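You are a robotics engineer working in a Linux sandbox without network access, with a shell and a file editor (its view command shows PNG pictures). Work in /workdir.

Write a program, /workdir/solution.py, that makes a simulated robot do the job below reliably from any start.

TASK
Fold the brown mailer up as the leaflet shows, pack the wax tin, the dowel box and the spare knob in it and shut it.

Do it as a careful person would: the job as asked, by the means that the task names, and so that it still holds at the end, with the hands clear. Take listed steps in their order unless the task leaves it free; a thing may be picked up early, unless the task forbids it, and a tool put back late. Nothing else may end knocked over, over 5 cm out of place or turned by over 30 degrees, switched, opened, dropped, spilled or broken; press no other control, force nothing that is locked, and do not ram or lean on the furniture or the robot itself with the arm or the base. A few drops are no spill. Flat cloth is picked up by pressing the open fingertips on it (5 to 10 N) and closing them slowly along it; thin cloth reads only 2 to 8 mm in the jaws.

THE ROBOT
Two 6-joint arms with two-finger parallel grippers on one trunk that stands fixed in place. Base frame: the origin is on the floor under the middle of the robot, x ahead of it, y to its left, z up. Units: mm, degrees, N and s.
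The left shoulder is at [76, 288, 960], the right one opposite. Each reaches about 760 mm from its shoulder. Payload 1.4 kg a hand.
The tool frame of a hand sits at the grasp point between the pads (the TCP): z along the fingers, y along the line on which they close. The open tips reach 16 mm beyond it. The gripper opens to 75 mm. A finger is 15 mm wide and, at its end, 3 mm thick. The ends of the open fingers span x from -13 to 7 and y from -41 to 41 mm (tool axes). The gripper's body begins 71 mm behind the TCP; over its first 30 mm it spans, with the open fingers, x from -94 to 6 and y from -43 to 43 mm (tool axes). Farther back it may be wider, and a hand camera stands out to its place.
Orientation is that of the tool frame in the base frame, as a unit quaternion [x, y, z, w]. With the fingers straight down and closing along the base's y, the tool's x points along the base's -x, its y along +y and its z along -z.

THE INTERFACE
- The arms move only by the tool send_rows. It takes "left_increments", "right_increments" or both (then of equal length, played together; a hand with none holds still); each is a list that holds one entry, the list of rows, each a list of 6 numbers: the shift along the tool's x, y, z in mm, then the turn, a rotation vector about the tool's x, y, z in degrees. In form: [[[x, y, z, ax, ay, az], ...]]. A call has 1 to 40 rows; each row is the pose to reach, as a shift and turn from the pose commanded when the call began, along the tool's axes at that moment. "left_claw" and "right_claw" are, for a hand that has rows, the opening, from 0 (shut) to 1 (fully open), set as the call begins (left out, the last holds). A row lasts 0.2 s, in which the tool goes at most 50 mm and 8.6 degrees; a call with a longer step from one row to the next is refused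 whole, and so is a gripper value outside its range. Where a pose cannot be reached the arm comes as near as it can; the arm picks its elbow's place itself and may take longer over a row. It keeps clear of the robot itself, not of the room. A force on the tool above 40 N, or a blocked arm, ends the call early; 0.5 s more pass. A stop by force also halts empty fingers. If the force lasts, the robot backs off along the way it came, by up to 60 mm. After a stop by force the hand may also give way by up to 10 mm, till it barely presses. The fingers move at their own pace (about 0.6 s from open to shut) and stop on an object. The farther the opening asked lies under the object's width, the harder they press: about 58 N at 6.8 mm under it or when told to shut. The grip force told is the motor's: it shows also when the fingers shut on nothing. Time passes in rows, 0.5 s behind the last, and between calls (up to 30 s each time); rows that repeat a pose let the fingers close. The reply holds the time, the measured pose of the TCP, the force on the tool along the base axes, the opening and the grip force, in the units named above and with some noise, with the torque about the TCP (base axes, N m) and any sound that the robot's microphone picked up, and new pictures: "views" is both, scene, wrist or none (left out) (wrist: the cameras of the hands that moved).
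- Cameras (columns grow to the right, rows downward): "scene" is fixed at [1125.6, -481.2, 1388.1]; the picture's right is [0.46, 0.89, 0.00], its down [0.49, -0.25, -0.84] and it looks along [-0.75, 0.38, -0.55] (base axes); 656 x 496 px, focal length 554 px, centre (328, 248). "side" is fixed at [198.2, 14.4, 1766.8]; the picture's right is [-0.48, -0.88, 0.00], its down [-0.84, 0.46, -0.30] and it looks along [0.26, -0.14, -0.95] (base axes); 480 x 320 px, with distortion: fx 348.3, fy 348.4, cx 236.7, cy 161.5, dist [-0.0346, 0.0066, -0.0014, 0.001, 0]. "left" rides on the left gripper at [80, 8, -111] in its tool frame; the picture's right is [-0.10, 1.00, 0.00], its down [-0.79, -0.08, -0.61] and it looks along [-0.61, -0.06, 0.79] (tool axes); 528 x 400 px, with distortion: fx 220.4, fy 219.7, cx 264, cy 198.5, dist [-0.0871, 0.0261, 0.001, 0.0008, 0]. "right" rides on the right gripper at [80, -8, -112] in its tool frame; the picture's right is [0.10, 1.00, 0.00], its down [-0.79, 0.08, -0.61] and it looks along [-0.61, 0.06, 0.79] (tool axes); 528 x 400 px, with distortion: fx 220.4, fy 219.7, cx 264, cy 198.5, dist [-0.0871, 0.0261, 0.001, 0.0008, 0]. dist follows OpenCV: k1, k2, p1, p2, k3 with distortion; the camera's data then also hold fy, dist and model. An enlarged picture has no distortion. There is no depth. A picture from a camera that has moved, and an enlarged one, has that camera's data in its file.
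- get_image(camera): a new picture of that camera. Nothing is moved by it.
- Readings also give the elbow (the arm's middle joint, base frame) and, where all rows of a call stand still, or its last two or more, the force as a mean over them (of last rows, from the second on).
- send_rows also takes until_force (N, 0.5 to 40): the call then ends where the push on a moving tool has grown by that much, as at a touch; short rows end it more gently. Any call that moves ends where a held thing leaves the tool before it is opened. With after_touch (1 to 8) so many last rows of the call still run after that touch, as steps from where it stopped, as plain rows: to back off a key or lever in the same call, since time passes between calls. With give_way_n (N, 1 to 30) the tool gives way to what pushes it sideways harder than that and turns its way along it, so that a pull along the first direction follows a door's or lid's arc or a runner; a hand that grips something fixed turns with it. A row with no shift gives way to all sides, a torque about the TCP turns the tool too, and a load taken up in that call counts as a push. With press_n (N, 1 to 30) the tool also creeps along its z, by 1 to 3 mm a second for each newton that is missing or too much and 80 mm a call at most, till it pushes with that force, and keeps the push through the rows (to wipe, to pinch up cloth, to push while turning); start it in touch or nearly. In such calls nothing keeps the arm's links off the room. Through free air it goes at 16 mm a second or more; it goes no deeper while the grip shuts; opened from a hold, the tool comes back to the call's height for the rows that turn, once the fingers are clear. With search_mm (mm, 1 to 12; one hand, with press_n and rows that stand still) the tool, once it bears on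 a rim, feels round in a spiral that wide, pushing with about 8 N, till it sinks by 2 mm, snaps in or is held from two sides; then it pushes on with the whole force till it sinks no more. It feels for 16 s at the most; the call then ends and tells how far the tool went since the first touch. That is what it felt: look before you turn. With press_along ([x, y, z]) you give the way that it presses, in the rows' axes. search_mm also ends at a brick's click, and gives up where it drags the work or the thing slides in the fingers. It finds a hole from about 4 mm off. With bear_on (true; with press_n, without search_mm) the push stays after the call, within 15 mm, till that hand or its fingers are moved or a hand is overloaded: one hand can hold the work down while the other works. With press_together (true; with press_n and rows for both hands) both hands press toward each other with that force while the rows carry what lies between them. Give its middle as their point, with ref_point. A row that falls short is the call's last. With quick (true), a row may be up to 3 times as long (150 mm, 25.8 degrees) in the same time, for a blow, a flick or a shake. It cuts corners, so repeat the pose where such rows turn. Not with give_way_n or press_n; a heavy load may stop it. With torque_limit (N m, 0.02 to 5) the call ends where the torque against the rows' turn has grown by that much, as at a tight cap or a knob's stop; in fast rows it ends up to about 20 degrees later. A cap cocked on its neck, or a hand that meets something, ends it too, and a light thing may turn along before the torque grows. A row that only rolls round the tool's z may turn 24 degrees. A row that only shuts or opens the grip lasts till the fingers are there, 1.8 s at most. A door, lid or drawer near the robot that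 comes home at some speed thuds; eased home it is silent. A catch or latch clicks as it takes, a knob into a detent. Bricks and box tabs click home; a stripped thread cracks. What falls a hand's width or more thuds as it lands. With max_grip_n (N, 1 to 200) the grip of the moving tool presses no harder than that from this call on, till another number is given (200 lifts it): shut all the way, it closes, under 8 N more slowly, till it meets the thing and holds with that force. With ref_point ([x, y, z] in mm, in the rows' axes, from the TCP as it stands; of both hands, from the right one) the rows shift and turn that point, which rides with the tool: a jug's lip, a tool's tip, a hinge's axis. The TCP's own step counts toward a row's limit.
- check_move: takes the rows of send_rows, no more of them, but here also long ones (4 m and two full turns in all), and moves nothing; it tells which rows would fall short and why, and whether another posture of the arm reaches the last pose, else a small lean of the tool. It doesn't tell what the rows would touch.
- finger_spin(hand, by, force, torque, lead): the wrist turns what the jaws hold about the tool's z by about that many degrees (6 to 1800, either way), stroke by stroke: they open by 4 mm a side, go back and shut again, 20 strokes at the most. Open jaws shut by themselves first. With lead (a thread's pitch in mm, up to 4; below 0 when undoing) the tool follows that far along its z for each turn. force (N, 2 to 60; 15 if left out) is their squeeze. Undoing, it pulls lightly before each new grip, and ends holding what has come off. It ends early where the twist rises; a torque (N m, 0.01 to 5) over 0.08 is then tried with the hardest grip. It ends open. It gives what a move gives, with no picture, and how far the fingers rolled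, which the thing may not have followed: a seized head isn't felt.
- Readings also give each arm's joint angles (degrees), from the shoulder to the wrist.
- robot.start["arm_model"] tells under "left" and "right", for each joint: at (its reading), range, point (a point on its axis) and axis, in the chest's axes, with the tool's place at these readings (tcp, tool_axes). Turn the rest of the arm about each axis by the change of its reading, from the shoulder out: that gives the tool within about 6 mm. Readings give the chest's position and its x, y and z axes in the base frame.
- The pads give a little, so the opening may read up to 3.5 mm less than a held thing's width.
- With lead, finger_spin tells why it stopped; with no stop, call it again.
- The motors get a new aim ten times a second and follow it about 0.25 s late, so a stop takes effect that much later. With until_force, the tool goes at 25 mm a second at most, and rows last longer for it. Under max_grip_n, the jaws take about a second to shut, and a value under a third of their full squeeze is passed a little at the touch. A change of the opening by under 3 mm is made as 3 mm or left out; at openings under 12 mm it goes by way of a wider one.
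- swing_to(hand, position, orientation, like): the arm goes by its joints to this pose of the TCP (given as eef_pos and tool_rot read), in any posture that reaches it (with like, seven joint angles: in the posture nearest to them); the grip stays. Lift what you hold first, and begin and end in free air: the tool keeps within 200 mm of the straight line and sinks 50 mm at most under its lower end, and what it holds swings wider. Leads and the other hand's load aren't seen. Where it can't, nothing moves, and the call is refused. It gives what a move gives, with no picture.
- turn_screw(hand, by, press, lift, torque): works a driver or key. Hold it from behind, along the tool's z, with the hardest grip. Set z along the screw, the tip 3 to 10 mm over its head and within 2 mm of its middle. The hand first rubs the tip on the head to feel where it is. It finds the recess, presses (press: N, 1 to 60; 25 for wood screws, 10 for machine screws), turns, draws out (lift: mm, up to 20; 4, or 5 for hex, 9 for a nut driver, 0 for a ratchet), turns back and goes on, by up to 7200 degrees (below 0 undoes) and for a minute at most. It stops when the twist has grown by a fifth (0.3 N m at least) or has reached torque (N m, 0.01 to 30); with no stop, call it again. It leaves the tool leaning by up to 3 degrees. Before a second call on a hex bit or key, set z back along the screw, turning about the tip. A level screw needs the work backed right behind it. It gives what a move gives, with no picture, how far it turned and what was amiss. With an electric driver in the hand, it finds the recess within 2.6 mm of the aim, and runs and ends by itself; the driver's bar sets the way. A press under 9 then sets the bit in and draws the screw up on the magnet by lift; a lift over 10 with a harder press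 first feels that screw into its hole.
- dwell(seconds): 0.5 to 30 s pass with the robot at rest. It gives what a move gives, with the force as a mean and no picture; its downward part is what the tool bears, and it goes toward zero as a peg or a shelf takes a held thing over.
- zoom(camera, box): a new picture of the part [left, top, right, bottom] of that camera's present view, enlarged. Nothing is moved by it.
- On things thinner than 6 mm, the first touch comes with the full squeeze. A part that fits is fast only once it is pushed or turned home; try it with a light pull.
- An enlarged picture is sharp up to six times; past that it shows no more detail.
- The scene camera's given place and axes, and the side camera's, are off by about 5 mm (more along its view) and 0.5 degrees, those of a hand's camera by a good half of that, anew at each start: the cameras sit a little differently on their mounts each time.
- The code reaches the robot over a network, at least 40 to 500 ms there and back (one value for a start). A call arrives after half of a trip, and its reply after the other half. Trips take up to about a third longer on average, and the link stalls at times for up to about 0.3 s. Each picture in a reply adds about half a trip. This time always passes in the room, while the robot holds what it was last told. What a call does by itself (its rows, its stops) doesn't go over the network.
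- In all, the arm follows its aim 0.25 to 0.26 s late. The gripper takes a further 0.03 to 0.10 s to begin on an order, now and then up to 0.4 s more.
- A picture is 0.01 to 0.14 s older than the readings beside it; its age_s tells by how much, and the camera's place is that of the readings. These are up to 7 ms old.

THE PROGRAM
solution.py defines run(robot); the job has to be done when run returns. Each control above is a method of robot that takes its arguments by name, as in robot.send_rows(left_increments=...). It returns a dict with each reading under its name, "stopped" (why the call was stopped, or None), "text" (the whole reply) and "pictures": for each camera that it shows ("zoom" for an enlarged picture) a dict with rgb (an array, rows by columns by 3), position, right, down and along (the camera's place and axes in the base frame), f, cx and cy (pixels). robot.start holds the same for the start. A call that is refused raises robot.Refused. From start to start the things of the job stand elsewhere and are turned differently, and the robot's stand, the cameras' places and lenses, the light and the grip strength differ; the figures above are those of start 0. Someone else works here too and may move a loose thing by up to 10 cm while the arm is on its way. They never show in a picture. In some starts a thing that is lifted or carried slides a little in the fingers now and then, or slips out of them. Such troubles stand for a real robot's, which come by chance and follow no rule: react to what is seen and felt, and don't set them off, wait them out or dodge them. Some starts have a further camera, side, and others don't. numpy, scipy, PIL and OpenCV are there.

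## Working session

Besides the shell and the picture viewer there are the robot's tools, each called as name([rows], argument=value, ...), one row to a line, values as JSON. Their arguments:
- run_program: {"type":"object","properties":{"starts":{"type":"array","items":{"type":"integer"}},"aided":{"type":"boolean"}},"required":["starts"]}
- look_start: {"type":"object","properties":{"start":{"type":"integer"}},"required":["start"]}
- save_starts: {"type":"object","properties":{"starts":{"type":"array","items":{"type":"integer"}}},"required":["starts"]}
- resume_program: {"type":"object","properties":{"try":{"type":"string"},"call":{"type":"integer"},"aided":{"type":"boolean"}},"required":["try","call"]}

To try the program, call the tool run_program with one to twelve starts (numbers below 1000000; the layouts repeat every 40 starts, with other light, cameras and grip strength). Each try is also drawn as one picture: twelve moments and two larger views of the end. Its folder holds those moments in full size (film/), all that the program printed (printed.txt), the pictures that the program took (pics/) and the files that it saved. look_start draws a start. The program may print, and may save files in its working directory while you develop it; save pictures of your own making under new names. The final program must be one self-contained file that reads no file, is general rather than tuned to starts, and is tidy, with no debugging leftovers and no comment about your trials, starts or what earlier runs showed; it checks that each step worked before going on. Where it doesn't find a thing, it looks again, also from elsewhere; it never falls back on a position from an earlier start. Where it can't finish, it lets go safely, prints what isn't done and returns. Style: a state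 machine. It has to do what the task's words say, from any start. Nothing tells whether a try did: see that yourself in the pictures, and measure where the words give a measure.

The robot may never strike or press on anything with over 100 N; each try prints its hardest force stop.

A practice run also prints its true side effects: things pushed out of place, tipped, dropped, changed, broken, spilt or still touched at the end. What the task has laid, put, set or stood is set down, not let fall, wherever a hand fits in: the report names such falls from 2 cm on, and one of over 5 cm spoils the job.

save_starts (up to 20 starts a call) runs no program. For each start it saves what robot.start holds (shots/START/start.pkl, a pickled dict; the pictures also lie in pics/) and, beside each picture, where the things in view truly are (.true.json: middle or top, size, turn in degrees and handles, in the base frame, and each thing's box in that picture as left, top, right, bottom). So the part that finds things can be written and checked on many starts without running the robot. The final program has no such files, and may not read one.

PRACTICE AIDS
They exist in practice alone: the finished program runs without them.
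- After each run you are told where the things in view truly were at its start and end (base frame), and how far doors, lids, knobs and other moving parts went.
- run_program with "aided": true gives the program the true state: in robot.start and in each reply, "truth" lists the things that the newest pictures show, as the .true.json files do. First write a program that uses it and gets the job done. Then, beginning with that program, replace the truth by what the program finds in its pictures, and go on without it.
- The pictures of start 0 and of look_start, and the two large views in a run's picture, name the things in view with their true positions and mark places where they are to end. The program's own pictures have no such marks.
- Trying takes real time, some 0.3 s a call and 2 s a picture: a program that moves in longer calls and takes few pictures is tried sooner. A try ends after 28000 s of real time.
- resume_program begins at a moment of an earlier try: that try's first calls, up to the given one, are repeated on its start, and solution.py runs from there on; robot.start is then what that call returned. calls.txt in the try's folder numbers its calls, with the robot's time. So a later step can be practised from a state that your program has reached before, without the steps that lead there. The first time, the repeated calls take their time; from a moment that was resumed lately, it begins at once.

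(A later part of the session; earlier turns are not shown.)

```bash
cd /workdir && cat src/24_things.py src/26_eyes.py
```

```text
# ------------------------------------------------------------------ seeing the other things

TIN, DOWELS, KNOB = 'wax tin', 'dowel box', 'spare knob'


def patch(inside, outside, height):
    """Points and weights that score 1 where a colour fills the inside and is missing from the outside."""
    points = np.concatenate([inside, outside])
    return (np.c_[points, np.full(len(points), height)],
            np.r_[np.full(len(inside), 1 / len(inside)), np.full(len(outside), -1 / len(outside))])


def rings(*radii):
    return [(radius * cos(angle), radius * sin(angle)) for radius in radii for angle in range(0, 360, 30)]


def marks(name, sight):
    """The colours that the top of a thing shows in this sight, and where it shows them."""
    if name == TIN:
        return [(sight, ramp(-sight.red, .15, .45), *patch(rings(15, 20), rings(26, 31), 20))]
    if name == KNOB:
        reddish = ramp(sight.red - .5 * sight.yellow, .08, .2)
        return [(sight, reddish, *patch(rings(7, 14), rings(20, 26), 16))]
    lengthwise = np.linspace(-27, 27, 7)
    stripe, stripe_rim = grid(lengthwise, (12, 16)), np.r_[grid(lengthwise, (5, 23)), grid((-37, -33, 33, 37), (12, 16))]
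    label, label_rim = grid(lengthwise, (-16, -5, 6)), np.r_[grid(lengthwise, (-23, 14)), grid((-34, 34), (-14, -5, 4))]
    white = ramp(-sight.tint, .05, .15) * ramp(sight.light, -.2, .3)
    return [(sight, ramp(-sight.yellow, .35, .7), *patch(stripe, stripe_rim, 20)),
            (sight, white / 2, *patch(label, label_rim, 20))]


def find_thing(name, sights, near=None, reach=130):
    """The thing's place, on the whole table or near a point, or None."""
    evidence = [mark for sight in sights for mark in marks(name, sight)]
    xs, ys = ((np.arange(170, 800, 7), np.arange(-600, 600, 7)) if near is None else
              (around(near[0], reach, 5), around(near[1], reach, 5)))
    place, _ = sweep(evidence, xs, ys, range(0, 360, 20) if name == DOWELS else [0])
    for reach, step in ((10, 2.5), (3, .75)):
        yaws = around(place.yaw, 2 * reach, 2 * step) if name == DOWELS else [0]
        place, score = sweep(evidence, around(place.origin[0], reach, step), around(place.origin[1], reach, step), yaws)
    return place if score > .45 else None


def bare_table(sight):
    """1 where the sight shows the table, and -1 where it shows the floor or something else as grey."""
    return ((abs(sight.tint) < .08) & (sight.light > -.7)).astype(np.float32) - (sight.tint < GREY_TINT)


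def find_edge(sights):
    """The x of the table's near edge."""
    ys = np.arange(-480, 481, 20)
    points, weights = patch(grid((4, 12, 24), ys), grid((-4, -12, -24), ys), 0)
    evidence = [(sight, bare_table(sight), points, weights) for sight in sights]
    return sweep(evidence, np.arange(120, 400, 2), [0], [0])[0].origin[0]


# ------------------------------------------------------------------ the cameras and their calibration

ARM_DOUBT = np.r_[[2] * 6, 4, 4, 4, 2, 2, 2, [1] * 6, 3, 3, 3, .4, .4, .4]  # as Arm.errors
STAND_DOUBT = np.r_[[1e-3] * 18, 5, 5, 9, .5, .5, .5]
ROUGH_SLACK = vec(10, 10, 10, 3, 3, 3)
SCATTER = vec(.4, .4, .4, .07, .07, .07)  # what is left of a camera's error when all of these are known

# A camera's place as it is given, and the hand that carries it.
Mount = namedtuple('Mount', 'camera position axes tcp tool sensitivity')
# A camera's place in the blank's frame as a picture shows it, and the root of the information on that.
Fix = namedtuple('Fix', 'mount position axes weight')


def leaning(camera, lean, sideways=0):
    """The hand leaned toward its camera; its jaws are level unless it also leans sideways."""
    return spin(camera * Z) @ spin(lean * Y) @ spin(sideways * X) @ upright(0)


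def viewpoint(target, distance, axes):
    """The aim from which a hand's camera sees the target past the fingers."""
    return Aim(target - axes @ (distance * vec(-sin(16), 0, cos(16)) + vec(80, 0, -127)), axes)


class Eyes:
    """Takes the pictures, and learns from the flat blank where the cameras and the hands truly are."""

    def __init__(self, rig):
        self.rig, self.tints = rig, {}
        self.stands = [camera for camera in rig.robot.start['pictures'] if camera not in HANDS]
        self.errors = {camera: np.zeros(24) for camera in self.stands}
        self.errors.update({hand: arm.errors for hand, arm in rig.arms.items()})

    def true_pose(self, mount):
        errors = self.errors[mount.camera]
        error = mount.sensitivity @ errors[:18]
        twist = spin(error[3:])
        return (mount.tcp + error[:3] + twist @ (mount.position - mount.tcp + mount.tool @ errors[18:21]),
                twist @ spin(mount.tool @ errors[21:]) @ mount.axes)

    def develop(self, camera, picture):
        sight = Sight(camera, picture, self.tints.get(camera))
        self.tints[camera] = sight.table_tint
        carrier = ((*self.rig.read_pose(camera), self.rig.arms[camera].sensitivity(self.rig.joints(camera)))
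                   if camera in HANDS else (sight.position, sight.axes, np.zeros((6, 18))))
        sight.mount = Mount(camera, sight.position, sight.axes, *carrier)
        sight.position, sight.axes = self.true_pose(sight.mount)
        return sight

    def take(self, camera):
        return self.develop(camera, self.rig.call('get_image', camera=camera)['pictures'][camera])

    def take_close(self, camera, points):
        """An enlarged picture of these points and their surroundings, or a whole one if they fill it."""
        lens = self.rig.robot.start['pictures'][camera]
        position, axes = lens['position'], np.array([lens['right'], lens['down'], lens['along']]).T
        if camera in HANDS:
            tcp, tool = self.rig.pose(camera)
            first = self.rig.read_pose(camera, self.rig.robot.start)
            position, axes = tcp + tool @ first[1].T @ (position - first[0]), tool @ first[1].T @ axes
        rays = (points - position) @ axes
        pixels = lens['f'] * rays[:, :2] / np.maximum(rays[:, 2:], 1) + (lens['cx'], lens['cy'])
        margin, size = 55 * lens['f'] / np.median(rays[:, 2]), vec(*lens['rgb'].shape[1::-1])
        low, high = np.clip(pixels.min(0) - margin, 0, size), np.clip(pixels.max(0) + margin, 0, size)
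        if (high - low).min() < 30 or ((high - low) / size).max() > .85:
            return self.take(camera)
        reply = self.rig.call('zoom', camera=camera, box=[int(edge) for edge in (*low, *high)])
        return self.develop(camera, reply['pictures']['zoom'])

    @staticmethod
    def fix(blank, sight, turn):
        """Where the sight's camera is, told by the blank's outline; None if that isn't clear."""
        blank = copy.deepcopy(blank)
        if turn:
            aim_roughly(blank, sight, turn)
        information = fit(blank, [sight], doubt(.01, .01), ROUGH_SLACK, (20, 12, 8, 5, 3, 2, 2))[-6:, -6:]
        votes, _ = agreement(blank, [sight])
        if len(votes) < 50 or votes.mean() < .5:
            return None
        scatter = np.linalg.inv(information + 1e-6 * np.eye(6)) + np.diag(SCATTER ** 2)
        return Fix(sight.mount, blank.box.local(sight.position), blank.box.axes.T @ sight.axes,
                   np.linalg.inv(np.linalg.cholesky(scatter)))

    def adjust(self, blank, fixes):
        """Finds the errors, and the blank's place, that explain the fixes. Returns how far off each stays."""
        cameras = list(self.errors)
        prior = np.concatenate([[1e-4] * 3] + [(ARM_DOUBT if camera in HANDS else STAND_DOUBT) ** -2.
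                                               for camera in cameras])
        for turn in range(6):
            known = np.concatenate([np.zeros(3), *self.errors.values()])
            information, pull, misses = np.diag(prior), -prior * known, []
            for fix in fixes:
                mount, box = fix.mount, blank.box
                position, axes = self.true_pose(mount)
                miss = fix.weight @ np.r_[box.at(*fix.position) - position, turn_of(box.axes @ fix.axes @ axes.T)]
                lever, slopes = np.eye(6), np.zeros((6, len(prior)))
                lever[:3, 3:] = -skew(position - mount.tcp) * RAD
                slopes[:2, :2], slopes[:, 2] = -np.eye(2), -np.r_[np.cross(Z, position - box.origin) * RAD, Z]
                first = 3 + 24 * cameras.index(mount.camera)
                slopes[:, first:first + 24] = np.c_[lever @ mount.sensitivity, block_diag(mount.tool, mount.tool)]
                slopes = fix.weight @ slopes
                misses.append(np.linalg.norm(miss))
                trust = 1 / (1 + (misses[-1] / 4) ** 2) if turn > 1 else 1
                information += trust * slopes.T @ slopes
                pull += trust * slopes.T @ miss
            step = np.linalg.solve(information, pull)
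            blank.state[:3] += step[:3]
            for errors, change in zip(self.errors.values(), step[3:].reshape(-1, 24)):
                errors += change
        return np.array(misses)


def tour(rig, hand, target, edge, count=17):
    """Views of the target from postures of the arm that are as unlike each other as can be, in a handy order."""
    aims, postures = [], []
    for camera, lean, sideways, distance in grid(np.arange(55, 200, 18), (-10, 8, 26, 42), (-24, 0, 24), (235, 330)):
        aim = viewpoint(target, distance, leaning(camera * OUTWARD[hand], lean, sideways))
        (q,), margin = rig.postures(hand, [aim])
        middles, radii = rig.arms[hand].balls(q, OPEN)
        above = middles[:, 2] - radii - TABLE
        if (margin > 14 and above.min() > 45 and (middles[:, 0] + radii - above / 2).max() < edge + 330
                and rig.room(hand, q, OPEN, []).min() > 30):
            aims.append(aim)
            postures.append(q)
    apart = cdist(postures, postures)
    chosen = [int(np.argmin(cdist([rig.joints(hand)], postures)))]
    while len(chosen) < min(count, len(aims)):
        chosen.append(int(np.argmax(apart[chosen].min(0))))
    order = [chosen.pop(0)]
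    while chosen:
        order.append(chosen.pop(np.argmin(apart[order[-1], chosen])))
    return [aims[k] for k in order]
```

```bash
cd /workdir && cat src/30_steps.py
```

```text
# ------------------------------------------------------------------ folding

PRY_X = 30  # where along the front wall the first fold is made
HUB = (0, 46)  # the middle of the flat blank
SPOTS = [(side * x, y) for side in (1, -1) for x, y in (
    (180, 28), (180, -28), (124, 0), (115, 80), (115, -80), (55, -82), (60, 82), (105, 178), (45, 242), (60, 150),
    (60, 0))]
SETTING = 8  # seconds for which a crease is held, to take its set
HOLD_X, HOLD_LEAN = 56, 20  # where the helping hand holds the front wall, and how it leans
GRIP_DEPTH = 28  # how far from its crease the fingertips hold the front wall


def side_of(box, hand):
    """The sign of the mailer's x on this hand's side of the robot."""
    return 1 if box.axes[1, 0] * OUTWARD[hand] > 0 else -1


def bearing(side, degrees):
    """A bearing that is given for the mailer's +x side, mirrored to this side."""
    return degrees if side > 0 else 180 - degrees


def on_front(box, x, angle, side, lean=0, crease=(-56, .8), force=np.zeros(3), depth=GRIP_DEPTH):
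    """The hand in the plane of the front wall, when that stands at this angle."""
    return Aim(box.at(x, crease[0] - depth * cos(angle), crease[1] + depth * sin(angle)),
               box.hand(side * lean, angle - 90, bearing(side, 0)), force)


def back_off(rig, hand, by, width=None):
    """Draws the fingers back along their own line."""
    rig.shift(hand, -by * rig.goal[hand].axes[:, 2], width=width)


def take_front(rig, hand, box, x, angle, lean=0):
    """Pinches the front wall from above, sets it upright and tells how high it is held."""
    side = side_of(box, hand)
    for slant in (angle, (angle + 90) / 2, 90):
        astride = on_front(box, x, angle, side, lean, depth=GRIP_DEPTH + 2)
        astride = astride._replace(axes=on_front(box, x, slant, side, lean).axes)
        above = astride._replace(at=astride.at - 65 * astride.axes[:, 2])
        if rig.reaches(hand, [above, astride]) > 6 and (above.at - 180 * above.axes[:, 2])[0] > 190:
            break
    rig.swing(hand, above._replace(at=above.at + 15 * Z), 55)
    rig.go(hand, above, astride)
    rig.grip(hand, 0)
    rig.go(hand, on_front(box, x, 90, side, lean), on_front(box, x, 90, side, lean, force=8 * Z), hold=1)
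    depth = box.local(rig.here(hand).at)[2] - .8
    rig.goal[hand] = on_front(box, x, 90, side, lean, depth=depth)
    return depth


def let_go(rig, hand, width=25):
    rig.go(hand, rig.goal[hand]._replace(force=np.zeros(3)), width=width, hold=2)
    back_off(rig, hand, 60)


def press_down(rig, hand, at, axes, width, force=14):
    rig.swing(hand, Aim(at + 90 * Z, axes), width)
    rig.go(hand, Aim(at + 20 * Z, axes), Aim(at + 8 * Z, axes), Aim(at, axes), Aim(at, axes, force * Z))


def lift_off(rig, hand, height=90):
    rig.go(hand, rig.goal[hand]._replace(force=np.zeros(3)),
           rig.goal[hand]._replace(at=rig.goal[hand].at + height * Z, force=np.zeros(3)))


def drag(rig, places, spots, press=10):
    """Slides the flat blank through these places under a fingertip of each hand."""
    ways = {}
    for hand, spot in spots.items():
        points = [place.at(*spot, 1.6) for place in places]
        axes = upright(125 * OUTWARD[hand])
        steps = np.diff(points, axis=0)
        ways[hand] = [Aim(point, axes, press * (Z - .55 * step / max(np.linalg.norm(step), 2)))
                      for point, step in zip(points[1:], steps)] + [Aim(points[-1], axes, press * Z)]
        press_down(rig, hand, points[0], axes, 0, press)
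    rig.move(ways, step=15)
    rig.move({hand: [way[-1]._replace(force=np.zeros(3)), Aim(way[-1].at + 90 * Z, way[-1].axes)]
              for hand, way in ways.items()})


def plan_drag(rig, box, goal, edge):
    """The longest slide toward the goal for which both hands find a spot on the blank."""
    turn = wrap(goal.yaw - box.yaw)
    for share in (1, .7, .5, .35, .2):
        swept = turn * share
        if abs(swept) > 70:
            continue
        hub = goal.at(*HUB)
        if abs(turn) > 30:
            hub[0] = edge + 110
        first = box.at(*HUB)
        places = between(box, placed(HUB, first + (hub - first) * min(1, 1.5 * share), box.yaw + 1.1 * swept), HUB)
        tracks = np.array([[place.at(*spot) for place in places[::max(1, len(places) // 3)] + places[-1:]]
                           for spot in SPOTS])
        free = {hand: [k for k, track in enumerate(tracks) if track[:, 0].min() > max(edge + 18, 205)
                       and (track[:, 1] * OUTWARD[hand]).min() > -160
                       and rig.reaches(hand, [Aim(at, upright(125 * OUTWARD[hand])) for at in track]) > 12]
                for hand in HANDS}
        pairs = [(np.linalg.norm(tracks[a, 0] - tracks[b, 0]), a, b) for a in free[LEFT] for b in free[RIGHT]
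                 if (tracks[a, :, 1] - tracks[b, :, 1]).min() > 150]
        if pairs and max(pairs)[0] > 250:
            return places, {LEFT: SPOTS[max(pairs)[1]], RIGHT: SPOTS[max(pairs)[2]]}
    raise Trouble('the hands find no hold on the blank')


def between(start, end, spot=(0, 0)):
    """Places from start to end, over which that spot of the mailer goes straight."""
    turn, first, last = wrap(end.yaw - start.yaw), start.at(*spot), end.at(*spot)
    count = 2 + int(max(abs(turn) / 6, np.linalg.norm(last - first) / 15))
    return [placed(spot, first + (last - first) * share, start.yaw + turn * share)
            for share in np.linspace(0, 1, count)]


def placed(spot, at, yaw):
    """The place that has this spot of the mailer at that point."""
    return Place(*(at[:2] - (spin(yaw * Z) @ vec(*spot, 0))[:2]), yaw)


def pry_front(rig, hand, box):
    """Clamps the flat front wall between its crease and its edge and levers the edge up."""
    side = side_of(box, hand)
    tilted = lambda lean: box.hand(0, lean, bearing(side, 0))
    press_down(rig, hand, box.at(side * PRY_X, -74, .8), tilted(-2), OPEN, 24)
    rig.grip(hand, 0, force=14, hold=5)
    inner = vec(0, -side * rig.width(hand) / 2, 16)
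    pivot = rig.here(hand, inner).at * vec(1, 1, 0) + box.at(0, 0, 1.6) * Z
    for lean in (0, 10, 17, 24, 31, 40):
        rig.go(hand, Aim(pivot, tilted(lean), 28 * Z, inner), turn=4)
        if rig.width(hand) < 40:
            break
    rig.go(hand, Aim(pivot + 12 * Z, tilted(lean), point=inner), width=OPEN)
    rig.go(hand, Aim(box.at(side * PRY_X, -80, 60), tilted(0)))


def push_front_up(rig, hand, box):
    """One finger holds the base down while the other pushes the half raised wall over."""
    side = side_of(box, hand)
    tilted = lambda lean: box.hand(0, lean, bearing(side, 0))
    press_down(rig, hand, box.at(side * PRY_X, -74, .8), tilted(0), OPEN, 21)
    rig.grip(hand, 0, force=7, hold=5)
    inner = vec(0, -side * rig.width(hand) / 2, 16)
    pivot = rig.here(hand, inner).at * vec(1, 1, 0) + box.at(0, 0, 1.6) * Z
    rig.go(hand, *[Aim(pivot, tilted(lean), 24 * Z, inner) for lean in (2, 25)], turn=4)
    rig.go(hand, Aim(pivot, tilted(38), 24 * Z, inner), max_grip_n=16, width=0, turn=4, hold=4)
    tip = rig.here(hand).at
    rig.go(hand, Aim(tip + 3 * Z, tilted(38)), Aim(tip + 3 * Z, tilted(0)))
    rig.go(hand, Aim(tip + box.along(0, -6, 20), tilted(0)), width=45)
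    lift_off(rig, hand, 50)


def fold_back(rig, hand, box, depth):
    """Tips the base, by the held front wall, over the back wall and down again."""
    side, helper = side_of(box, hand), OTHER[hand]

    def tipped(base, wall, press=0., spring=0., away=0.):
        crease = 56 - away - 112 * cos(min(base, 130)), .8 + 112 * sin(base)
        return on_front(box, side * PRY_X, wall, side, crease=crease, depth=depth,
                        force=box.axes @ spin(-base * X) @ vec(0, -press, -spring))

    press_down(rig, helper, box.at(-side * 72, 94, 1.6), box.hand(-side * 38, 25, bearing(-side, 0)), 0, 14)
    rig.go(hand, tipped(15, 90, 0, 1), tipped(30, 90, 0, 1), tipped(45, 90, 1, 2), tipped(60, 90, 3, 2),
           tipped(75, 90, 5, 2), tipped(90, 93, 8, 2), tipped(103, 100, 10, 2))
    for _ in range(2):
        depth -= (rig.here(hand).at - rig.goal[hand].at) @ rig.goal[hand].axes[:, 2]
        rig.go(hand, tipped(107, 102, 11, 2))
    pin = rig.goal[helper]._replace(force=np.zeros(3))
    rig.go(helper, *[pin._replace(at=pin.at + box.along(-side * out, back, up))
                     for out, back, up in ((0, 0, 0), (10, 5, 20), (130, 30, 60), (250, 30, 120))])
    rig.park(helper)
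    rig.go(hand, tipped(117, 112, 10, 2), tipped(127, 120, 6, 2), tipped(138, 125, 4, 2), tipped(150, 128, 2, 2))
    rig.dwell(SETTING)
    rig.go(hand, *[tipped(base, wall, away=away) for base, wall, away in (
        (135, 125, 0), (120, 120, 10), (105, 112, 25), (90, 105, 45), (70, 105, 45), (50, 105, 45), (35, 105, 30),
        (18, 105, 12), (0, 110, 0), (0, 90, 0))])


def carry(rig, hand, box, to):
    """Slides the mailer by the held front wall to another place."""
    aim = rig.goal[hand]
    at, axes = box.local(aim.at), box.axes.T @ aim.axes
    rig.go(hand, *[Aim(place.at(*at), place.axes @ axes) for place in between(box, to)[1:]])
    return to


def pin_side(rig, hand, box):
    """Holds the flat side panel on this hand's side down."""
    side = side_of(box, hand)
    press_down(rig, hand, box.at(side * 168, -3, 1.6), box.hand(side * 35, 0, bearing(side, 0)), OPEN, 18)


def crease_front(rig, hand, box, angle):
    """Pushes the front wall well over, so that it springs back to upright."""
    side = side_of(box, hand)

    def outside(wall, gap=4, reach=42):
        return Aim(box.at(0, -56 - reach * cos(wall) - gap * sin(wall), reach * sin(wall) - gap * cos(wall)),
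                   box.hand(side * 18, np.interp(wall, (50, 110), (-28, -5)), bearing(side, 0)))

    way = [outside(wall)._replace(force=np.interp(wall, (80, 150), (0, 5)) * box.along(0, -1, .8))
           for wall in np.linspace(angle, 150, 10)]
    before = way[0]._replace(at=way[0].at + box.along(0, -32))
    rig.swing(hand, before._replace(at=before.at + 70 * Z), 0)
    rig.go(hand, before, *way)
    rig.dwell(SETTING)
    rig.go(hand, outside(130), outside(110), outside(90), outside(75), outside(75)._replace(at=outside(75).at + 70 * Z))


def raise_lid(rig, hand, box, angle):
    """Pushes the lid forward by its wing, so that the back wall settles upright."""
    side = side_of(box, hand)
    behind = lambda lid, x=104: Aim(box.at(side * x, 60 + 128 * cos(lid), 128 * sin(lid)),
                                    box.hand(side * 50, 0, bearing(side, -90)))
    rig.swing(hand, behind(angle - 14, 190), 0)
    rig.go(hand, *[behind(lid) for lid in np.linspace(angle - 14, 108, 5)])
    rig.go(hand, behind(90), behind(75), behind(75, 190))


def fold_ear(rig, hand, box, end, wall):
    """Hooks a finger behind the ear at this end (+1 is the back) and pushes it well round.

    At the back the jaws stand open, which keeps the hand's body in front of the lid's wing.
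    """
    side = side_of(box, hand)
    width, forward = (60, 10) if end > 0 else (0, 0)

    def behind(angle, reach=39, gap=3, height=23):
        crease = 56 + height * cos(wall) / sin(wall)
        at = box.at(side * (93.4 + reach * cos(angle) + gap * sin(angle)),
                    end * (crease - reach * sin(angle) + gap * cos(angle)), height)
        axes = box.hand(side * np.interp(angle, (20, 90), (48, 43)), -forward, bearing(side, 0))
        return Aim(at, axes, point=vec(0, -side * width / 2, 16))

    hook = behind(0, 37, 15)
    beside = hook._replace(at=hook.at + box.along(side * 40, 0, 5))
    rig.swing(hand, beside._replace(at=beside.at + box.along(side * 10, -end * 10, 45)), width)
    rig.go(hand, beside, hook, *[behind(angle) for angle in np.linspace(10, 152, 10)])
    rig.dwell(SETTING)
    rig.go(hand, *[behind(angle) for angle in (125, 105, 85, 65)],
           behind(65)._replace(at=behind(65).at + box.along(side * 60, 0, 30)))


def hold_front(rig, hand, box, angle):
    """Takes the front wall near this hand's end of it, out of the other hand's way."""
    return take_front(rig, hand, box, side_of(box, hand) * HOLD_X, angle, HOLD_LEAN)


def holding(box, hand, depth, angle):
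    side = side_of(box, hand)
    return on_front(box, side * HOLD_X, angle, side, HOLD_LEAN, depth=depth)


def roll_side(rig, hand, box, depth):
    """Raises the side panel on this hand's side, rolls it over the ears and pinches it home."""
    side, helper = side_of(box, hand), OTHER[hand]
    level = holding(box, helper, depth, 90)
    edge, roll = box.at(-side * 95.7, 0), spin(box.along(0, -side * 24))
    rig.go(helper, level, Aim(edge + roll @ (level.at - edge), roll @ level.axes))

    def inner_tip(x, z, outward, forward, gap=30):
        return Aim(box.at(side * x, -5, z), box.hand(side * outward, -forward, bearing(side, -90)),
                   point=vec(0, side * gap / 2, 16))

    rig.swing(hand, inner_tip(235, 110, 62, 0, 0), 0)
    rig.go(hand, inner_tip(225, 50, 65, 0, 0), inner_tip(152, 44, 65, 0, 0))
    rig.move({hand: [inner_tip(134, 42, 60, 0, 0)], helper: [level]})
    rig.go(helper, level._replace(force=10 * Z))
    rig.go(hand, inner_tip(122, 48, 50, 5, 0), inner_tip(112, 56, 40, 15, 0))
    rig.go(hand, inner_tip(108, 64, 35, 18), inner_tip(101, 76, 30, 22), width=30)
    rig.go(hand, inner_tip(87, 78, 27, 25), inner_tip(76, 70, 25, 25), inner_tip(71, 57, 22, 25), step=12)
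    rig.go(hand, inner_tip(70, 42, 10, 25), step=12)
    rig.go(hand, inner_tip(71, 24, 0, 25), step=12)
    rig.go(hand, inner_tip(93, 23, 0, 25, 0), width=0, step=4, hold=3, max_grip_n=200)
    for grip, height in ((12, 18), (8, 14), (5, 10)):
        rig.go(hand, inner_tip(93, height, 0, 25, 0)._replace(force=12 * Z), width=0, step=2, hold=3, max_grip_n=grip)
        if 'click' in rig.reading['text']:
            break
    rig.go(hand, inner_tip(93, height, 0, 25, 0), width=25, hold=2, max_grip_n=200)
    back_off(rig, hand, 70)


# ------------------------------------------------------------------ packing

LOW, OVER_WALLS = 48, 84  # the heights at which things are carried
ACROSS = {TIN: 52, DOWELS: 38, KNOB: 34}  # the width by which each thing is gripped
BERTHS = {KNOB: (-2, -22, 20), TIN: (-36, 13, 35), DOWELS: (43, -2, 29)}  # x, y and the hand's lean


# A way to hold a thing: the hand, the bearing of its camera, its lean and the thing's width in its jaws.
Grasp = namedtuple('Grasp', 'hand camera lean across')


def body(name, place):
    """Points on the rim of the thing's top."""
    rim = grid((-30, -15, 0, 15, 30), (-19, 0, 19)) if name == DOWELS else rings(ACROSS[name] / 2)
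    return np.array([place.at(x, y, 20) for x, y in rim])


def over(at, grasp, height):
    return Aim(vec(*at[:2], TABLE + height), leaning(grasp.camera, grasp.lean))


def ease(rig, at, grasp, obstacles):
    """How freely the hand gets at a thing in this way: the least of its margins, in degrees and mm."""
    postures, margin = rig.postures(grasp.hand, [over(at, grasp, 6), over(at, grasp, OVER_WALLS)])
    if margin < 3:
        return margin - 100
    middles, radii = rig.arms[grasp.hand].balls(postures[0], OPEN)
    above = (middles[:, 2] - radii)[len(FINGER_BALLS) * 2:].min() - TABLE
    return min(margin, above, *[rig.room(grasp.hand, q, OPEN, obstacles).min() + 5 for q in postures], 25)


def best_grasp(rig, name, place, obstacles, leans, endwise=False):
    """The easiest way to take the thing with one of these leans, the first of them preferred, and its ease."""
    hand = LEFT if place.origin[1] > 0 else RIGHT
    if name == DOWELS:
        ways = [(place.yaw + turn, 60 if turn % 180 else 38) for turn in range(0, 360, 90 if endwise else 180)]
    else:
        ways = [(camera * OUTWARD[hand], ACROSS[name]) for camera in range(45, 230, 15)]
    grasps = [Grasp(hand, camera, lean, across) for camera, across in ways for lean in leans]
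    eases = [ease(rig, place.origin, grasp, obstacles) for grasp in grasps]
    best = np.argmax([value - abs(grasp.lean - leans[0]) / 8 - abs(wrap(grasp.camera - 150 * OUTWARD[hand])) / 30
                      for grasp, value in zip(grasps, eases)])
    return grasps[best], eases[best]


def pick_up(rig, at, grasp):
    """Takes the thing under the hand and lifts it."""
    rig.go(grasp.hand, over(at, grasp, LOW), over(at, grasp, 6))
    rig.grip(grasp.hand, 0, 14, hold=5)
    if abs(rig.width(grasp.hand) + 1 - grasp.across) > 7:
        raise Trouble('the jaws missed the thing')
    rig.loaded.add(grasp.hand)
    rig.go(grasp.hand, over(at, grasp, LOW))


def set_down(rig, at, grasp):
    """Lowers the held thing onto the point under it and lets go."""
    hand, floor = grasp.hand, at[2] - TABLE
    if rig.width(hand) < grasp.across - 12:
        raise Trouble('the thing has slipped out of the jaws')
    rig.go(hand, over(at, grasp, rig.goal[hand].at[2] - TABLE), over(at, grasp, floor + 13), over(at, grasp, floor + 5))
    rig.loaded.discard(hand)
    rig.grip(hand, grasp.across + 8, hold=2)
    rig.go(hand, over(at, grasp, OVER_WALLS))


# ------------------------------------------------------------------ shutting

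def on_lid(box, tilt, x, along, inward=0.):
    """A point beside the lid, which is that far on its way from upright to shut."""
    return box.at(x, 55.5 - along * sin(tilt) - inward * cos(tilt), 54.9 + along * cos(tilt) - inward * sin(tilt))


def on_tuck(box, hand, tilt, lean, press=0., shear=0., reach=26, x=45):
    """The hand astride the tuck flap, which leans forward by that much."""
    side = side_of(box, hand)
    return Aim(on_lid(box, tilt, side * x, 109.5) + box.along(0, -reach * sin(lean), reach * cos(lean)),
               box.axes @ spin(lean * X) @ spin(side * 34 * Y) @ upright(bearing(side, 0)),
               box.along(0, -press * sin(tilt) - shear * cos(tilt), press * cos(tilt) - shear * sin(tilt)))


def take_tuck(rig, hand, box, lid):
    """Pinches the tuck flap and holds the mailer down by it, with the lid upright."""
    rig.swing(hand, on_tuck(box, hand, lid, lid + 15, reach=45, x=150), 60)
    rig.go(hand, on_tuck(box, hand, lid, lid + 5, reach=35, x=100), on_tuck(box, hand, lid, lid))
    rig.grip(hand, 0)
    rig.go(hand, on_tuck(box, hand, 0, 0, 4))


def leave_tuck(rig, hand, box):
    rig.go(hand, on_tuck(box, hand, 0, 0), width=40, hold=2)
    rig.go(hand, on_tuck(box, hand, 0, 5, reach=35, x=100), on_tuck(box, hand, 0, 15, reach=45, x=170))


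def fold_wing(rig, hand, box, peak=150):
    """Pushes the wing on this hand's side well round, so that it springs back to square."""
    side, helper = side_of(box, hand), OTHER[hand]

    def behind(angle, reach=33, gap=3, push=0.):
        at = on_lid(box, 0, side * (87.4 + reach * cos(angle) + gap * sin(angle)), 76,
                    reach * sin(angle) - gap * cos(angle))
        heading = np.interp(angle, (60, 150), (0, 30))
        return Aim(at, box.axes @ spin(-side * heading * Z) @ spin(side * 60 * Y) @ upright(bearing(side, 0)),
                   push * box.along(side * sin(angle), cos(angle)))

    rig.swing(hand, behind(0, 95, 22), 0)
    held = rig.goal[helper]
    way = [behind(angle, push=min(3, 1 + angle / 60)) for angle in np.linspace(10, peak, 10)]
    rig.go(hand, behind(0, 33, 22))
    rig.move({hand: way, helper: [held._replace(force=held.force - aim.force) for aim in way]}, step=15)
    rig.dwell(SETTING)
    rig.move({hand: [behind(angle) for angle in (130, 110, 90, 70)] + [behind(70, 33, 60)], helper: [held]})


def crease_tuck(rig, hand, box):
    """Turns the held tuck flap forward, and then the lid a little."""
    helper = OTHER[hand]
    take_front(rig, helper, box, side_of(box, helper) * 62, 88, 32)
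    rig.go(helper, rig.goal[helper]._replace(force=6 * Z))
    rig.go(hand, *[on_tuck(box, hand, -.5 * lean, lean, 0, .5 + lean / 60) for lean in np.linspace(12, 80, 7)])
    rig.dwell(SETTING)
    rig.go(hand, *[on_tuck(box, hand, tilt, lean) for tilt, lean in ((-25, 70), (-8, 64), (10, 64), (2, 66))])
    rig.go(hand, width=30, hold=2)
    rig.shift(hand, box.along(side_of(box, hand) * 110, -10, 5))
    let_go(rig, helper)


def tuck_in(rig, hand, box, lid, tuck):
    """Draws the lid down with one finger on it and one on its flap, which goes in behind the front wall.

    The other hand stands behind the mailer and keeps it from sliding off.
    """
    side, helper, width = side_of(box, hand), OTHER[hand], 50

    def astride(tilt, angle, gap=1., drag=0., reach=30, x=18):
        at = on_lid(box, tilt, side * x, 109.5 + reach * cos(angle) + gap * sin(angle),
                    reach * sin(angle) - gap * cos(angle))
        push = max(0, angle - tuck + 8) / 18 * (gap < 5)
        return Aim(at, box.hand(side * 35, min(0, 50 - tilt), bearing(side, 0)),
                   box.axes @ spin((tilt + angle) * X) @ vec(0, push, -drag), vec(5, side * width / 2, 16))

    def on_top(tilt, along, lean, opening=width, press=2.):
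        return Aim(on_lid(box, tilt, side * 18, along, -1), box.hand(side * 35, -lean, bearing(side, 0)), press * Z,
                   vec(5, -side * opening / 2, 16))

    def backing(x, y, z, force=np.zeros(3)):
        return Aim(box.at(-side * x, y, z), box.hand(-side * 52, 20, bearing(-side, 0)), force)

    rig.swing(hand, astride(lid, tuck, 30, x=170), width)
    rig.go(hand, astride(lid, tuck, 25), astride(lid, tuck),
           *[astride(tilt, tuck + tilt / 5) for tilt in np.linspace(lid + 8, 47, 4)], step=15)
    rig.swing(helper, backing(150, 80, 100), 0)
    rig.go(helper, backing(40, 72, 60), backing(12, 68, 44), backing(12, 59, 44))
    way = [astride(tilt, angle, drag=drag) for tilt, angle, drag in (
        (47, 85, .2), (48, 98, .5), (50, 108, .8), (53, 114, 1), (60, 114, 1.3), (67, 114, 1.3), (74, 112, 1.3))]
    for part in (way[:2], way[2:4], way[4:]):
        rig.move({hand: part, helper: [backing(12, 59, 44, -aim.force * vec(1, 1, 0)) for aim in part]}, step=8, hold=1)
    rig.move({hand: [on_top(77, 62, 14), on_top(81, 62, 3)], helper: [backing(12, 60, 44)]}, step=8, turn=4)
    rig.go(helper, backing(12, 66, 44), backing(150, 80, 100))
    rig.go(hand, on_top(83, 76, 0, OPEN), on_top(90, 78, 0, OPEN), on_top(90, 78, 0, OPEN, 12), width=OPEN, step=8)
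    rig.dwell(3)
    lift_off(rig, hand)
```

```bash
cd /workdir && cat src/40_job.py
```

```text
# ------------------------------------------------------------------ the job

MIDDLE = vec(390, 20, 770)  # of the room in which the mailer is worked on
FOLDING = Place(385, 0, -90)  # where the mailer stands from the ears on, with its front toward the robot
LATCHED = {OUTER: 89.5, TOP: 87, INNER: 93}
PLEASING = .35  # the least agreement between the mailer and the pictures


class Stuck(Exception):
    """The job cannot go on."""


def lookout(hand, variant=0):
    """From where a hand's camera looks at the mailer."""
    camera, lean, distance = ((118, 27, 470), (150, 14, 480), (95, 34, 480))[variant]
    return viewpoint(MIDDLE, distance, leaning(camera * OUTWARD[hand], lean))


def astray(box, goal, distance, turn):
    return np.linalg.norm(box.origin - goal.origin) > distance or abs(wrap(box.yaw - goal.yaw)) > turn


class Job:
    """The state machine. A state that finds its goal met names the next one; else it works, looks and stays."""

    def __init__(self, robot):
        self.rig = Rig(robot)
        self.eyes, self.mailer = Eyes(self.rig), Mailer()
        self.edge = None  # the x of the table's near edge
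        self.sights = []  # the newest pictures
        self.things, self.packed = {}, []  # where the things on the table are, and those in the mailer
        self.unsure = {}  # the creases that have been worked on since the last look, and the range of each
        self.taken = None  # the grasp of the thing that is carried, and where it was taken
        self.tries = Counter()

    def run(self):
        state = self.survey
        try:
            while state:
                try:
                    state = state()
                except (Trouble, self.rig.robot.Refused) as trouble:
                    print(f'In "{state.__name__}": {trouble}.')
                    self.recover()
            print('The mailer is folded, packed and shut.')
        except Stuck as stuck:
            self.free_hands()
            print(f'Not done: could not {stuck}; the mailer is not packed and shut.')

    def attempt(self, what, tries, creases=()):
        """Counts a try at something. The creases that it moves are given with their lowest, likely and highest angle."""
        self.tries[what] += 1
        if self.tries[what] > tries:
            raise Stuck(what)
        self.unsure.update(creases)

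    # ---- looking

    def glance(self, hands, reach=35):
        """Follows the mailer in new pictures, from these hands as they are and from the fixed cameras."""
        mailer = copy.deepcopy(self.mailer)
        for crease, (_, likely, _) in self.unsure.items():
            mailer[crease] = likely
        points = np.r_[mailer.points(), self.mailer.points()]
        self.sights = [self.eyes.take_close(camera, points) for camera in (*hands, *self.eyes.stands)]
        return self.accept(mailer, reach)

    def accept(self, mailer, reach):
        spans = {crease: (low, high) for crease, (low, _, high) in self.unsure.items()}
        if track(mailer, self.sights, reach, spans) < PLEASING:
            return False
        self.mailer, self.unsure = mailer, {}
        self.note_obstacles()
        return True

    def look(self, reach=35):
        """Takes the hands away and finds the mailer, from elsewhere and on the whole table if need be."""
        self.rig.swing_apart({hand: lookout(hand) for hand in HANDS})
        if self.glance(HANDS, reach):
            return
        for variant in range(3):
            self.rig.swing_apart({hand: lookout(hand, variant) for hand in HANDS})
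            self.sights = [self.eyes.take(camera) for camera in (*HANDS, *self.eyes.stands)]
            mailer = copy.deepcopy(self.mailer)
            for crease, angles in self.unsure.items():
                mailer[crease] = angles[(1, 0, 2)[variant]]
            find_anywhere(mailer, self.sights, SLACK)
            if self.accept(mailer, 30):
                return
        raise Stuck('find the mailer')

    def look_for_things(self):
        """Finds the things that aren't packed yet, looking from further places until all are seen."""
        missing, sights = [name for name in BERTHS if name not in self.packed and name not in self.things], []
        for x, y, lean in ((400, 340, 4), (600, 300, 22), (420, 120, 10), (420, 500, 10)):
            if not missing:
                break
            self.rig.swing_apart({hand: viewpoint(vec(x, y * OUTWARD[hand], TABLE), 440, leaning(
                165 * OUTWARD[hand], lean)) for hand in HANDS})
            sights += [self.eyes.take(camera) for camera in (*HANDS, *(() if sights else self.eyes.stands))]
            found = {name: find_thing(name, sights) for name in missing}
            self.things.update({name: place for name, place in found.items() if place})
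            missing = [name for name in missing if name not in self.things]
            self.table_sights = sights
        if missing:
            raise Stuck(f'find the {missing[0]}')
        self.note_obstacles()

    def note_obstacles(self, but=None):
        self.rig.obstacles = np.concatenate(
            [self.mailer.points()] + [body(name, place) for name, place in self.things.items() if name != but])

    # ---- getting out of trouble

    def free_hands(self):
        """Puts a carried thing back, opens the jaws and draws the hands away."""
        rig = self.rig
        steps = []
        if self.taken and rig.loaded:
            grasp, at = self.taken
            steps += [lambda: rig.swing(grasp.hand, over(at, grasp, LOW)), lambda: set_down(rig, at, grasp)]
        for hand in HANDS:
            steps += [lambda hand=hand: self.release(hand)]
        for step in steps + [lambda: rig.swing_apart({hand: lookout(hand) for hand in HANDS})]:
            try:
                step()
            except (Trouble, rig.robot.Refused):
                pass
        self.taken = None

    def release(self, hand):
        rig = self.rig
        rig.loaded.discard(hand)
        rig.settle(hand)
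        if rig.goal[hand].at[2] < TABLE + 230:
            rig.grip(hand, min(OPEN, rig.width(hand) + 18), hold=2)
            rig.shift(hand, 25 * Z - 55 * rig.goal[hand].axes[:, 2])

    def recover(self):
        while True:
            self.attempt('keep the arms from being stopped', 12)
            self.free_hands()
            try:
                return self.look(60) if self.edge else None
            except (Trouble, self.rig.robot.Refused):
                pass

    # ---- getting ready

    def survey(self):
        """Finds the flat blank with cameras that are not yet calibrated."""
        self.attempt('find the blank', 5)
        turn, self.edge = self.tries['find the blank'], None
        if turn == 1:
            sights = [self.eyes.develop(camera, picture) for camera, picture in self.rig.robot.start['pictures'].items()]
        else:
            self.rig.swing_apart({hand: lookout(hand, turn % 3) for hand in HANDS})
            sights = [self.eyes.take(camera) for camera in (*HANDS, *self.eyes.stands)]
        stands = [sight for sight in sights if sight.camera not in HANDS]
        find_anywhere(self.mailer, sights if turn > 2 else stands, ROUGH_SLACK if turn > 2 else STAND_DOUBT[18:])
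        fixes = [self.eyes.fix(self.mailer, sight, 9 * (sight.camera in HANDS)) for sight in sights]
        self.sights = [sight for sight, fix in zip(sights, fixes) if fix]
        self.fixes = [fix for fix in fixes if fix]
        return self.calibrate if len(self.fixes) > 1 else self.survey

    def calibrate(self):
        """Looks at the blank from many postures of each arm, which tells where the hands truly are."""
        rig, eyes, fixes = self.rig, self.eyes, self.fixes
        self.attempt('calibrate the arms', 3)
        eyes.adjust(self.mailer, fixes)
        self.note_obstacles()

        def add(camera):
            sight = eyes.take(camera)
            fix = eyes.fix(self.mailer, sight, 9 if sum(fix.mount.camera == camera for fix in fixes) < 3 else 3)
            if fix:
                fixes.append(fix)
                self.sights.append(sight)
                eyes.adjust(self.mailer, fixes)

        for hand in HANDS:
            rig.park(OTHER[hand])
            for aim in tour(rig, hand, self.mailer.box.at(*HUB), find_edge(self.sights)) + [lookout(hand)]:
                rig.swing(hand, aim, OPEN, hold=2)
                add(hand)
        rig.swing_apart({hand: lookout(hand) for hand in HANDS})
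        for camera in (*HANDS, *eyes.stands):
            add(camera)
        good = Counter(fix.mount.camera for fix, miss in zip(fixes, eyes.adjust(self.mailer, fixes)) if miss < 6)
        if min(good[hand] for hand in HANDS) < 12 or sum(good.values()) < .85 * len(fixes):
            return self.survey
        self.edge = find_edge(self.sights)
        return self.clear

    def prying_place(self):
        """Where the blank lies while its long walls are raised, with its front away from the robot."""
        return Place(max(410, self.edge + 120), 110, 100)

    def out_of_the_way(self, at, name):
        """By how much a thing at this point clears the room that the blank and the hands need."""
        hubs = [place.at(*HUB) for place in between(self.mailer.box, self.prying_place(), HUB)]
        hubs += [vec(self.edge + 110, hub[1], TABLE) for hub in hubs] + [vec(380, 150, TABLE)]
        return min(cdist([at], hubs).min() - 250 - ACROSS[name] / 2, abs(at[1]) - 405)

    def clear(self):
        """Sets the three things aside, where the blank does not sweep them and they can be taken later."""
        self.look_for_things()
        for name, place in self.things.items():
            self.note_obstacles(but=name)
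            if self.out_of_the_way(place.origin, name) < 0 or self.packing_grasp(name, place)[1] < 12:
                self.attempt(f'set the {name} aside', 4)
                self.set_aside(name)
                return self.clear
        self.look()
        return self.align

    # ---- moving the things

    def packing_grasp(self, name, place):
        return best_grasp(self.rig, name, place, self.rig.obstacles, [BERTHS[name][2]])

    def fetch(self, name, choose):
        """Looks at the thing from close by, and picks it up with the grasp that choose gives for its place."""
        rig = self.rig
        self.note_obstacles(but=name)
        place = self.things.pop(name)
        for _ in range(3):
            grasp, ease = choose(name, place)
            if ease < 3:
                raise Trouble(f'no hand gets at the {name}')
            rig.swing(grasp.hand, over(place.origin, grasp, OVER_WALLS), OPEN, hold=2)
            seen = find_thing(name, [self.eyes.take(grasp.hand)], place.origin)
            if seen is None:
                raise Trouble(f'the {name} is not where it was')
            if not astray(seen, place, 12, 10):
                grasp = grasp._replace(camera=grasp.camera + wrap(seen.yaw - place.yaw))
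                self.taken = grasp, seen.origin
                pick_up(rig, seen.origin, grasp)
                return grasp, seen
            place = seen
        raise Trouble(f'the {name} does not stay put')

    def free_spot(self, name, hand):
        """A place on the bare table, out of the way and apart from the other things."""
        others = [place.origin for other, place in self.things.items() if other != name] + [vec(0, 0, 0)]
        rim = np.c_[rings(25, 60), np.zeros(24)]

        def merit(at):
            bare = np.max([sample(bare_table(sight), sight.project(at + rim)) for sight in self.table_sights], 0)
            return (min(self.out_of_the_way(at, name), 15) + min(cdist([at], others).min() - 135, 0)
                    - 100 * (bare < .5).mean() - np.linalg.norm(at[:2] - (430, 430 * OUTWARD[hand])) / 15)

        xs = np.arange(max(330, self.edge + 70), 560, 20)
        return max(grid(xs, OUTWARD[hand] * np.arange(415, 500, 15), [TABLE]), key=merit)

    def set_aside(self, name):
        rig = self.rig
        grasp, place = self.fetch(name, lambda name, place: best_grasp(
            rig, name, place, rig.obstacles, (22, 10, 0, 30, 38, -12, -24), endwise=True))
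        spot = self.free_spot(name, grasp.hand)
        turned = lambda camera: Place(*spot[:2], place.yaw + camera - grasp.camera if name == DOWELS else 0)

        def merit(camera):
            later = self.packing_grasp(name, turned(camera))[1] if name == DOWELS else np.inf
            return min(ease(rig, spot, grasp._replace(camera=camera), rig.obstacles), later) - abs(
                wrap(camera - grasp.camera)) / 60

        camera = max(np.arange(45, 230, 15) * OUTWARD[grasp.hand], key=merit)
        rig.swing(grasp.hand, over(spot, grasp._replace(camera=camera), LOW))
        set_down(rig, spot, grasp._replace(camera=camera))
        self.things[name], self.taken = turned(camera), None

    # ---- folding

    def align(self):
        """Slides and turns the flat blank to where its front wall can be lifted."""
        goal = self.prying_place()
        if not astray(self.mailer.box, goal, 25, 7):
            return self.pry
        self.attempt('turn the blank', 14)
        places, spots = plan_drag(self.rig, self.mailer.box, goal, self.edge)
        drag(self.rig, places, spots)
        self.mailer.box = places[-1]
        self.look(70)
        return self.align

    def pry(self):
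        """Gives the front wall its first bend."""
        if self.mailer[FRONT] > 15:
            return self.raise_front
        box = self.mailer.box
        if astray(box, self.prying_place(), 70, 18) or box.at(*HUB)[0] < self.edge + 45:
            return self.align
        self.attempt('lift the front wall', 8, {FRONT: (0, 12, 50)})
        pry_front(self.rig, LEFT, box)
        self.look()
        return self.pry

    def raise_front(self):
        if self.mailer[FRONT] > 45:
            return self.raise_back
        if self.mailer[FRONT] < 12:
            return self.pry
        self.attempt('raise the front wall', 4, {FRONT: (0, 62, 100)})
        push_front_up(self.rig, LEFT, self.mailer.box)
        self.look()
        return self.raise_front

    def raise_back(self):
        """Folds the back wall and, in the same grip, turns the mailer most of the way round."""
        if self.mailer[BACK] > 45:
            return self.turn
        rig, box = self.rig, self.mailer.box
        self.attempt('raise the back wall', 3, {FRONT: (10, 42, 100), BACK: (0, 71, 100)})
        depth = take_front(rig, LEFT, box, PRY_X, self.mailer[FRONT])
        self.mailer.box = box = carry(rig, LEFT, box, Place(max(420, self.edge + 120), 110, 100))
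        fold_back(rig, LEFT, box, depth)
        self.mailer.box = carry(rig, LEFT, box, Place(max(365, self.edge + 70), 170, -105))
        let_go(rig, LEFT, 50)
        self.look()
        return self.raise_back

    def turn(self):
        """Brings the mailer to the middle, with its front toward the robot."""
        if not astray(self.mailer.box, FOLDING, 25, 8):
            return self.square_front
        self.bring_back()
        return self.turn

    def bring_back(self):
        box, front = self.mailer.box, self.mailer[FRONT]
        self.attempt('bring the mailer to the middle', 6, {FRONT: (front - 25, front, 100)})
        hand = LEFT if box.origin[1] > -30 else RIGHT
        take_front(self.rig, hand, box, side_of(box, hand) * PRY_X, front)
        self.mailer.box = carry(self.rig, hand, box, FOLDING)
        let_go(self.rig, hand, 50)
        self.look()

    def square_front(self):
        if self.mailer[FRONT] > 78:
            return self.ears
        box = self.mailer.box
        self.attempt('fold the front wall upright', 3, {FRONT: (20, 88, 110)})
        pin_side(self.rig, RIGHT, box)
        crease_front(self.rig, LEFT, box, self.mailer[FRONT])
        lift_off(self.rig, RIGHT)
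        self.look()
        return self.square_front

    def ears(self):
        rig, box = self.rig, self.mailer.box
        for hand in HANDS:
            side = side_of(box, hand)
            ears = [(end, (ear, side)) for end, ear in ((1, BACK_EAR), (-1, FRONT_EAR)) if self.mailer[ear, side] < 80]
            if ears:
                self.attempt(f'fold the {hand} ears', 3,
                             {FRONT: (60, 84, 100), **{ear: (-20, 91, 130) for _, ear in ears}})
                depth = hold_front(rig, OTHER[hand], box, self.mailer[FRONT])
                rig.go(OTHER[hand], holding(box, OTHER[hand], depth, 80))
                for end, _ in ears:
                    fold_ear(rig, hand, box, end, self.mailer[BACK] if end > 0 else 80)
                let_go(rig, OTHER[hand], 40)
                self.look()
                return self.ears
        return self.square_back

    def square_back(self):
        if self.mailer[BACK] > 81:
            return self.sides
        box = self.mailer.box
        self.attempt('fold the back wall upright', 3, {BACK: (50, 84, 100)})
        hold_front(self.rig, LEFT, box, self.mailer[FRONT])
        raise_lid(self.rig, RIGHT, box, self.mailer[BACK])
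        let_go(self.rig, LEFT, 40)
        self.look()
        return self.square_back

    def sides(self):
        rig, box = self.rig, self.mailer.box
        for hand in (RIGHT, LEFT):
            side = side_of(box, hand)
            if self.mailer[OUTER, side] < 82 or self.mailer[TOP, side] + self.mailer[INNER, side] < 165:
                self.attempt(f'roll the {hand} side wall in', 3, {
                    (OUTER, side): (0, 89.5, 95), (TOP, side): (0, 87, 90), (INNER, side): (0, 93, 105),
                    FRONT: (75, 90, 95), BACK: (75, 88, 95)})
                roll_side(rig, hand, box, hold_front(rig, OTHER[hand], box, self.mailer[FRONT]))
                let_go(rig, OTHER[hand], 40)
                self.look()
                return self.sides
        return self.pack

    # ---- packing and shutting

    def pack(self):
        name = next((name for name in BERTHS if name not in self.packed), None)
        if astray(self.mailer.box, FOLDING, 35, 12):
            self.bring_back()
            return self.pack
        if name is None:
            return self.wings
        self.look_for_things()
        self.attempt(f'pack the {name}', 6)
        self.note_obstacles(but=name)
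        if self.packing_grasp(name, self.things[name])[1] < 6:
            self.set_aside(name)
            return self.pack
        rig, (x, y, _) = self.rig, BERTHS[name]
        grasp, _ = self.fetch(name, self.packing_grasp)
        box, hand = self.mailer.box, grasp.hand
        grasp = grasp._replace(camera=box.yaw - 90)
        rig.swing(hand, over(box.at(side_of(box, hand) * 200, y), grasp, LOW))
        rig.go(hand, over(box.at(side_of(box, hand) * 160, y), grasp, OVER_WALLS), over(box.at(x, y), grasp, OVER_WALLS),
               hold=2)
        if not self.glance([hand], 20) or astray(self.mailer.box, box, 20, 10):
            raise Trouble('the mailer is not where it was')
        set_down(rig, self.mailer.box.at(x, y, 1.6), grasp._replace(camera=self.mailer.box.yaw - 90))
        self.taken = None
        self.look()
        place = find_thing(name, self.sights, self.mailer.box.at(x, y), 60)
        if place and (abs(self.mailer.box.local(place.origin)[:2]) < (80, 45)).all():
            self.packed.append(name)
        return self.pack

    def tilt(self):
        """How far the lid is on its way from upright to shut."""
        return self.mailer[BACK] + self.mailer[LID] - 90

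    def wings(self):
        rig, box = self.rig, self.mailer.box
        for hand in (RIGHT, LEFT):
            wing = WING, side_of(box, hand)
            if self.mailer[wing] < 82:
                self.attempt(f'fold the {hand} wing', 3, {LID: (-25, 0, 25), wing: (0, 95, 130)})
                take_tuck(rig, OTHER[hand], box, self.tilt())
                fold_wing(rig, hand, box)
                leave_tuck(rig, OTHER[hand], box)
                self.look()
                return self.wings
        return self.tuck

    def tuck(self):
        if self.mailer[TUCK] > 50:
            return self.shut
        box = self.mailer.box
        self.attempt('fold the tuck flap', 3, {LID: (-35, -5, 25), TUCK: (-10, 66, 110)})
        take_tuck(self.rig, RIGHT, box, self.tilt())
        crease_tuck(self.rig, RIGHT, box)
        self.look()
        return self.tuck

    def shut(self):
        if self.tilt() > 85 and self.mailer[TUCK] > 80:
            return None
        self.attempt('shut the lid', 4, {LID: (-20, 90, 92), TUCK: (40, 89, 125)})
        tuck_in(self.rig, RIGHT, self.mailer.box, self.tilt(), self.mailer[TUCK])
        self.look()
        return self.shut


def run(robot):
    Job(robot).run()
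```

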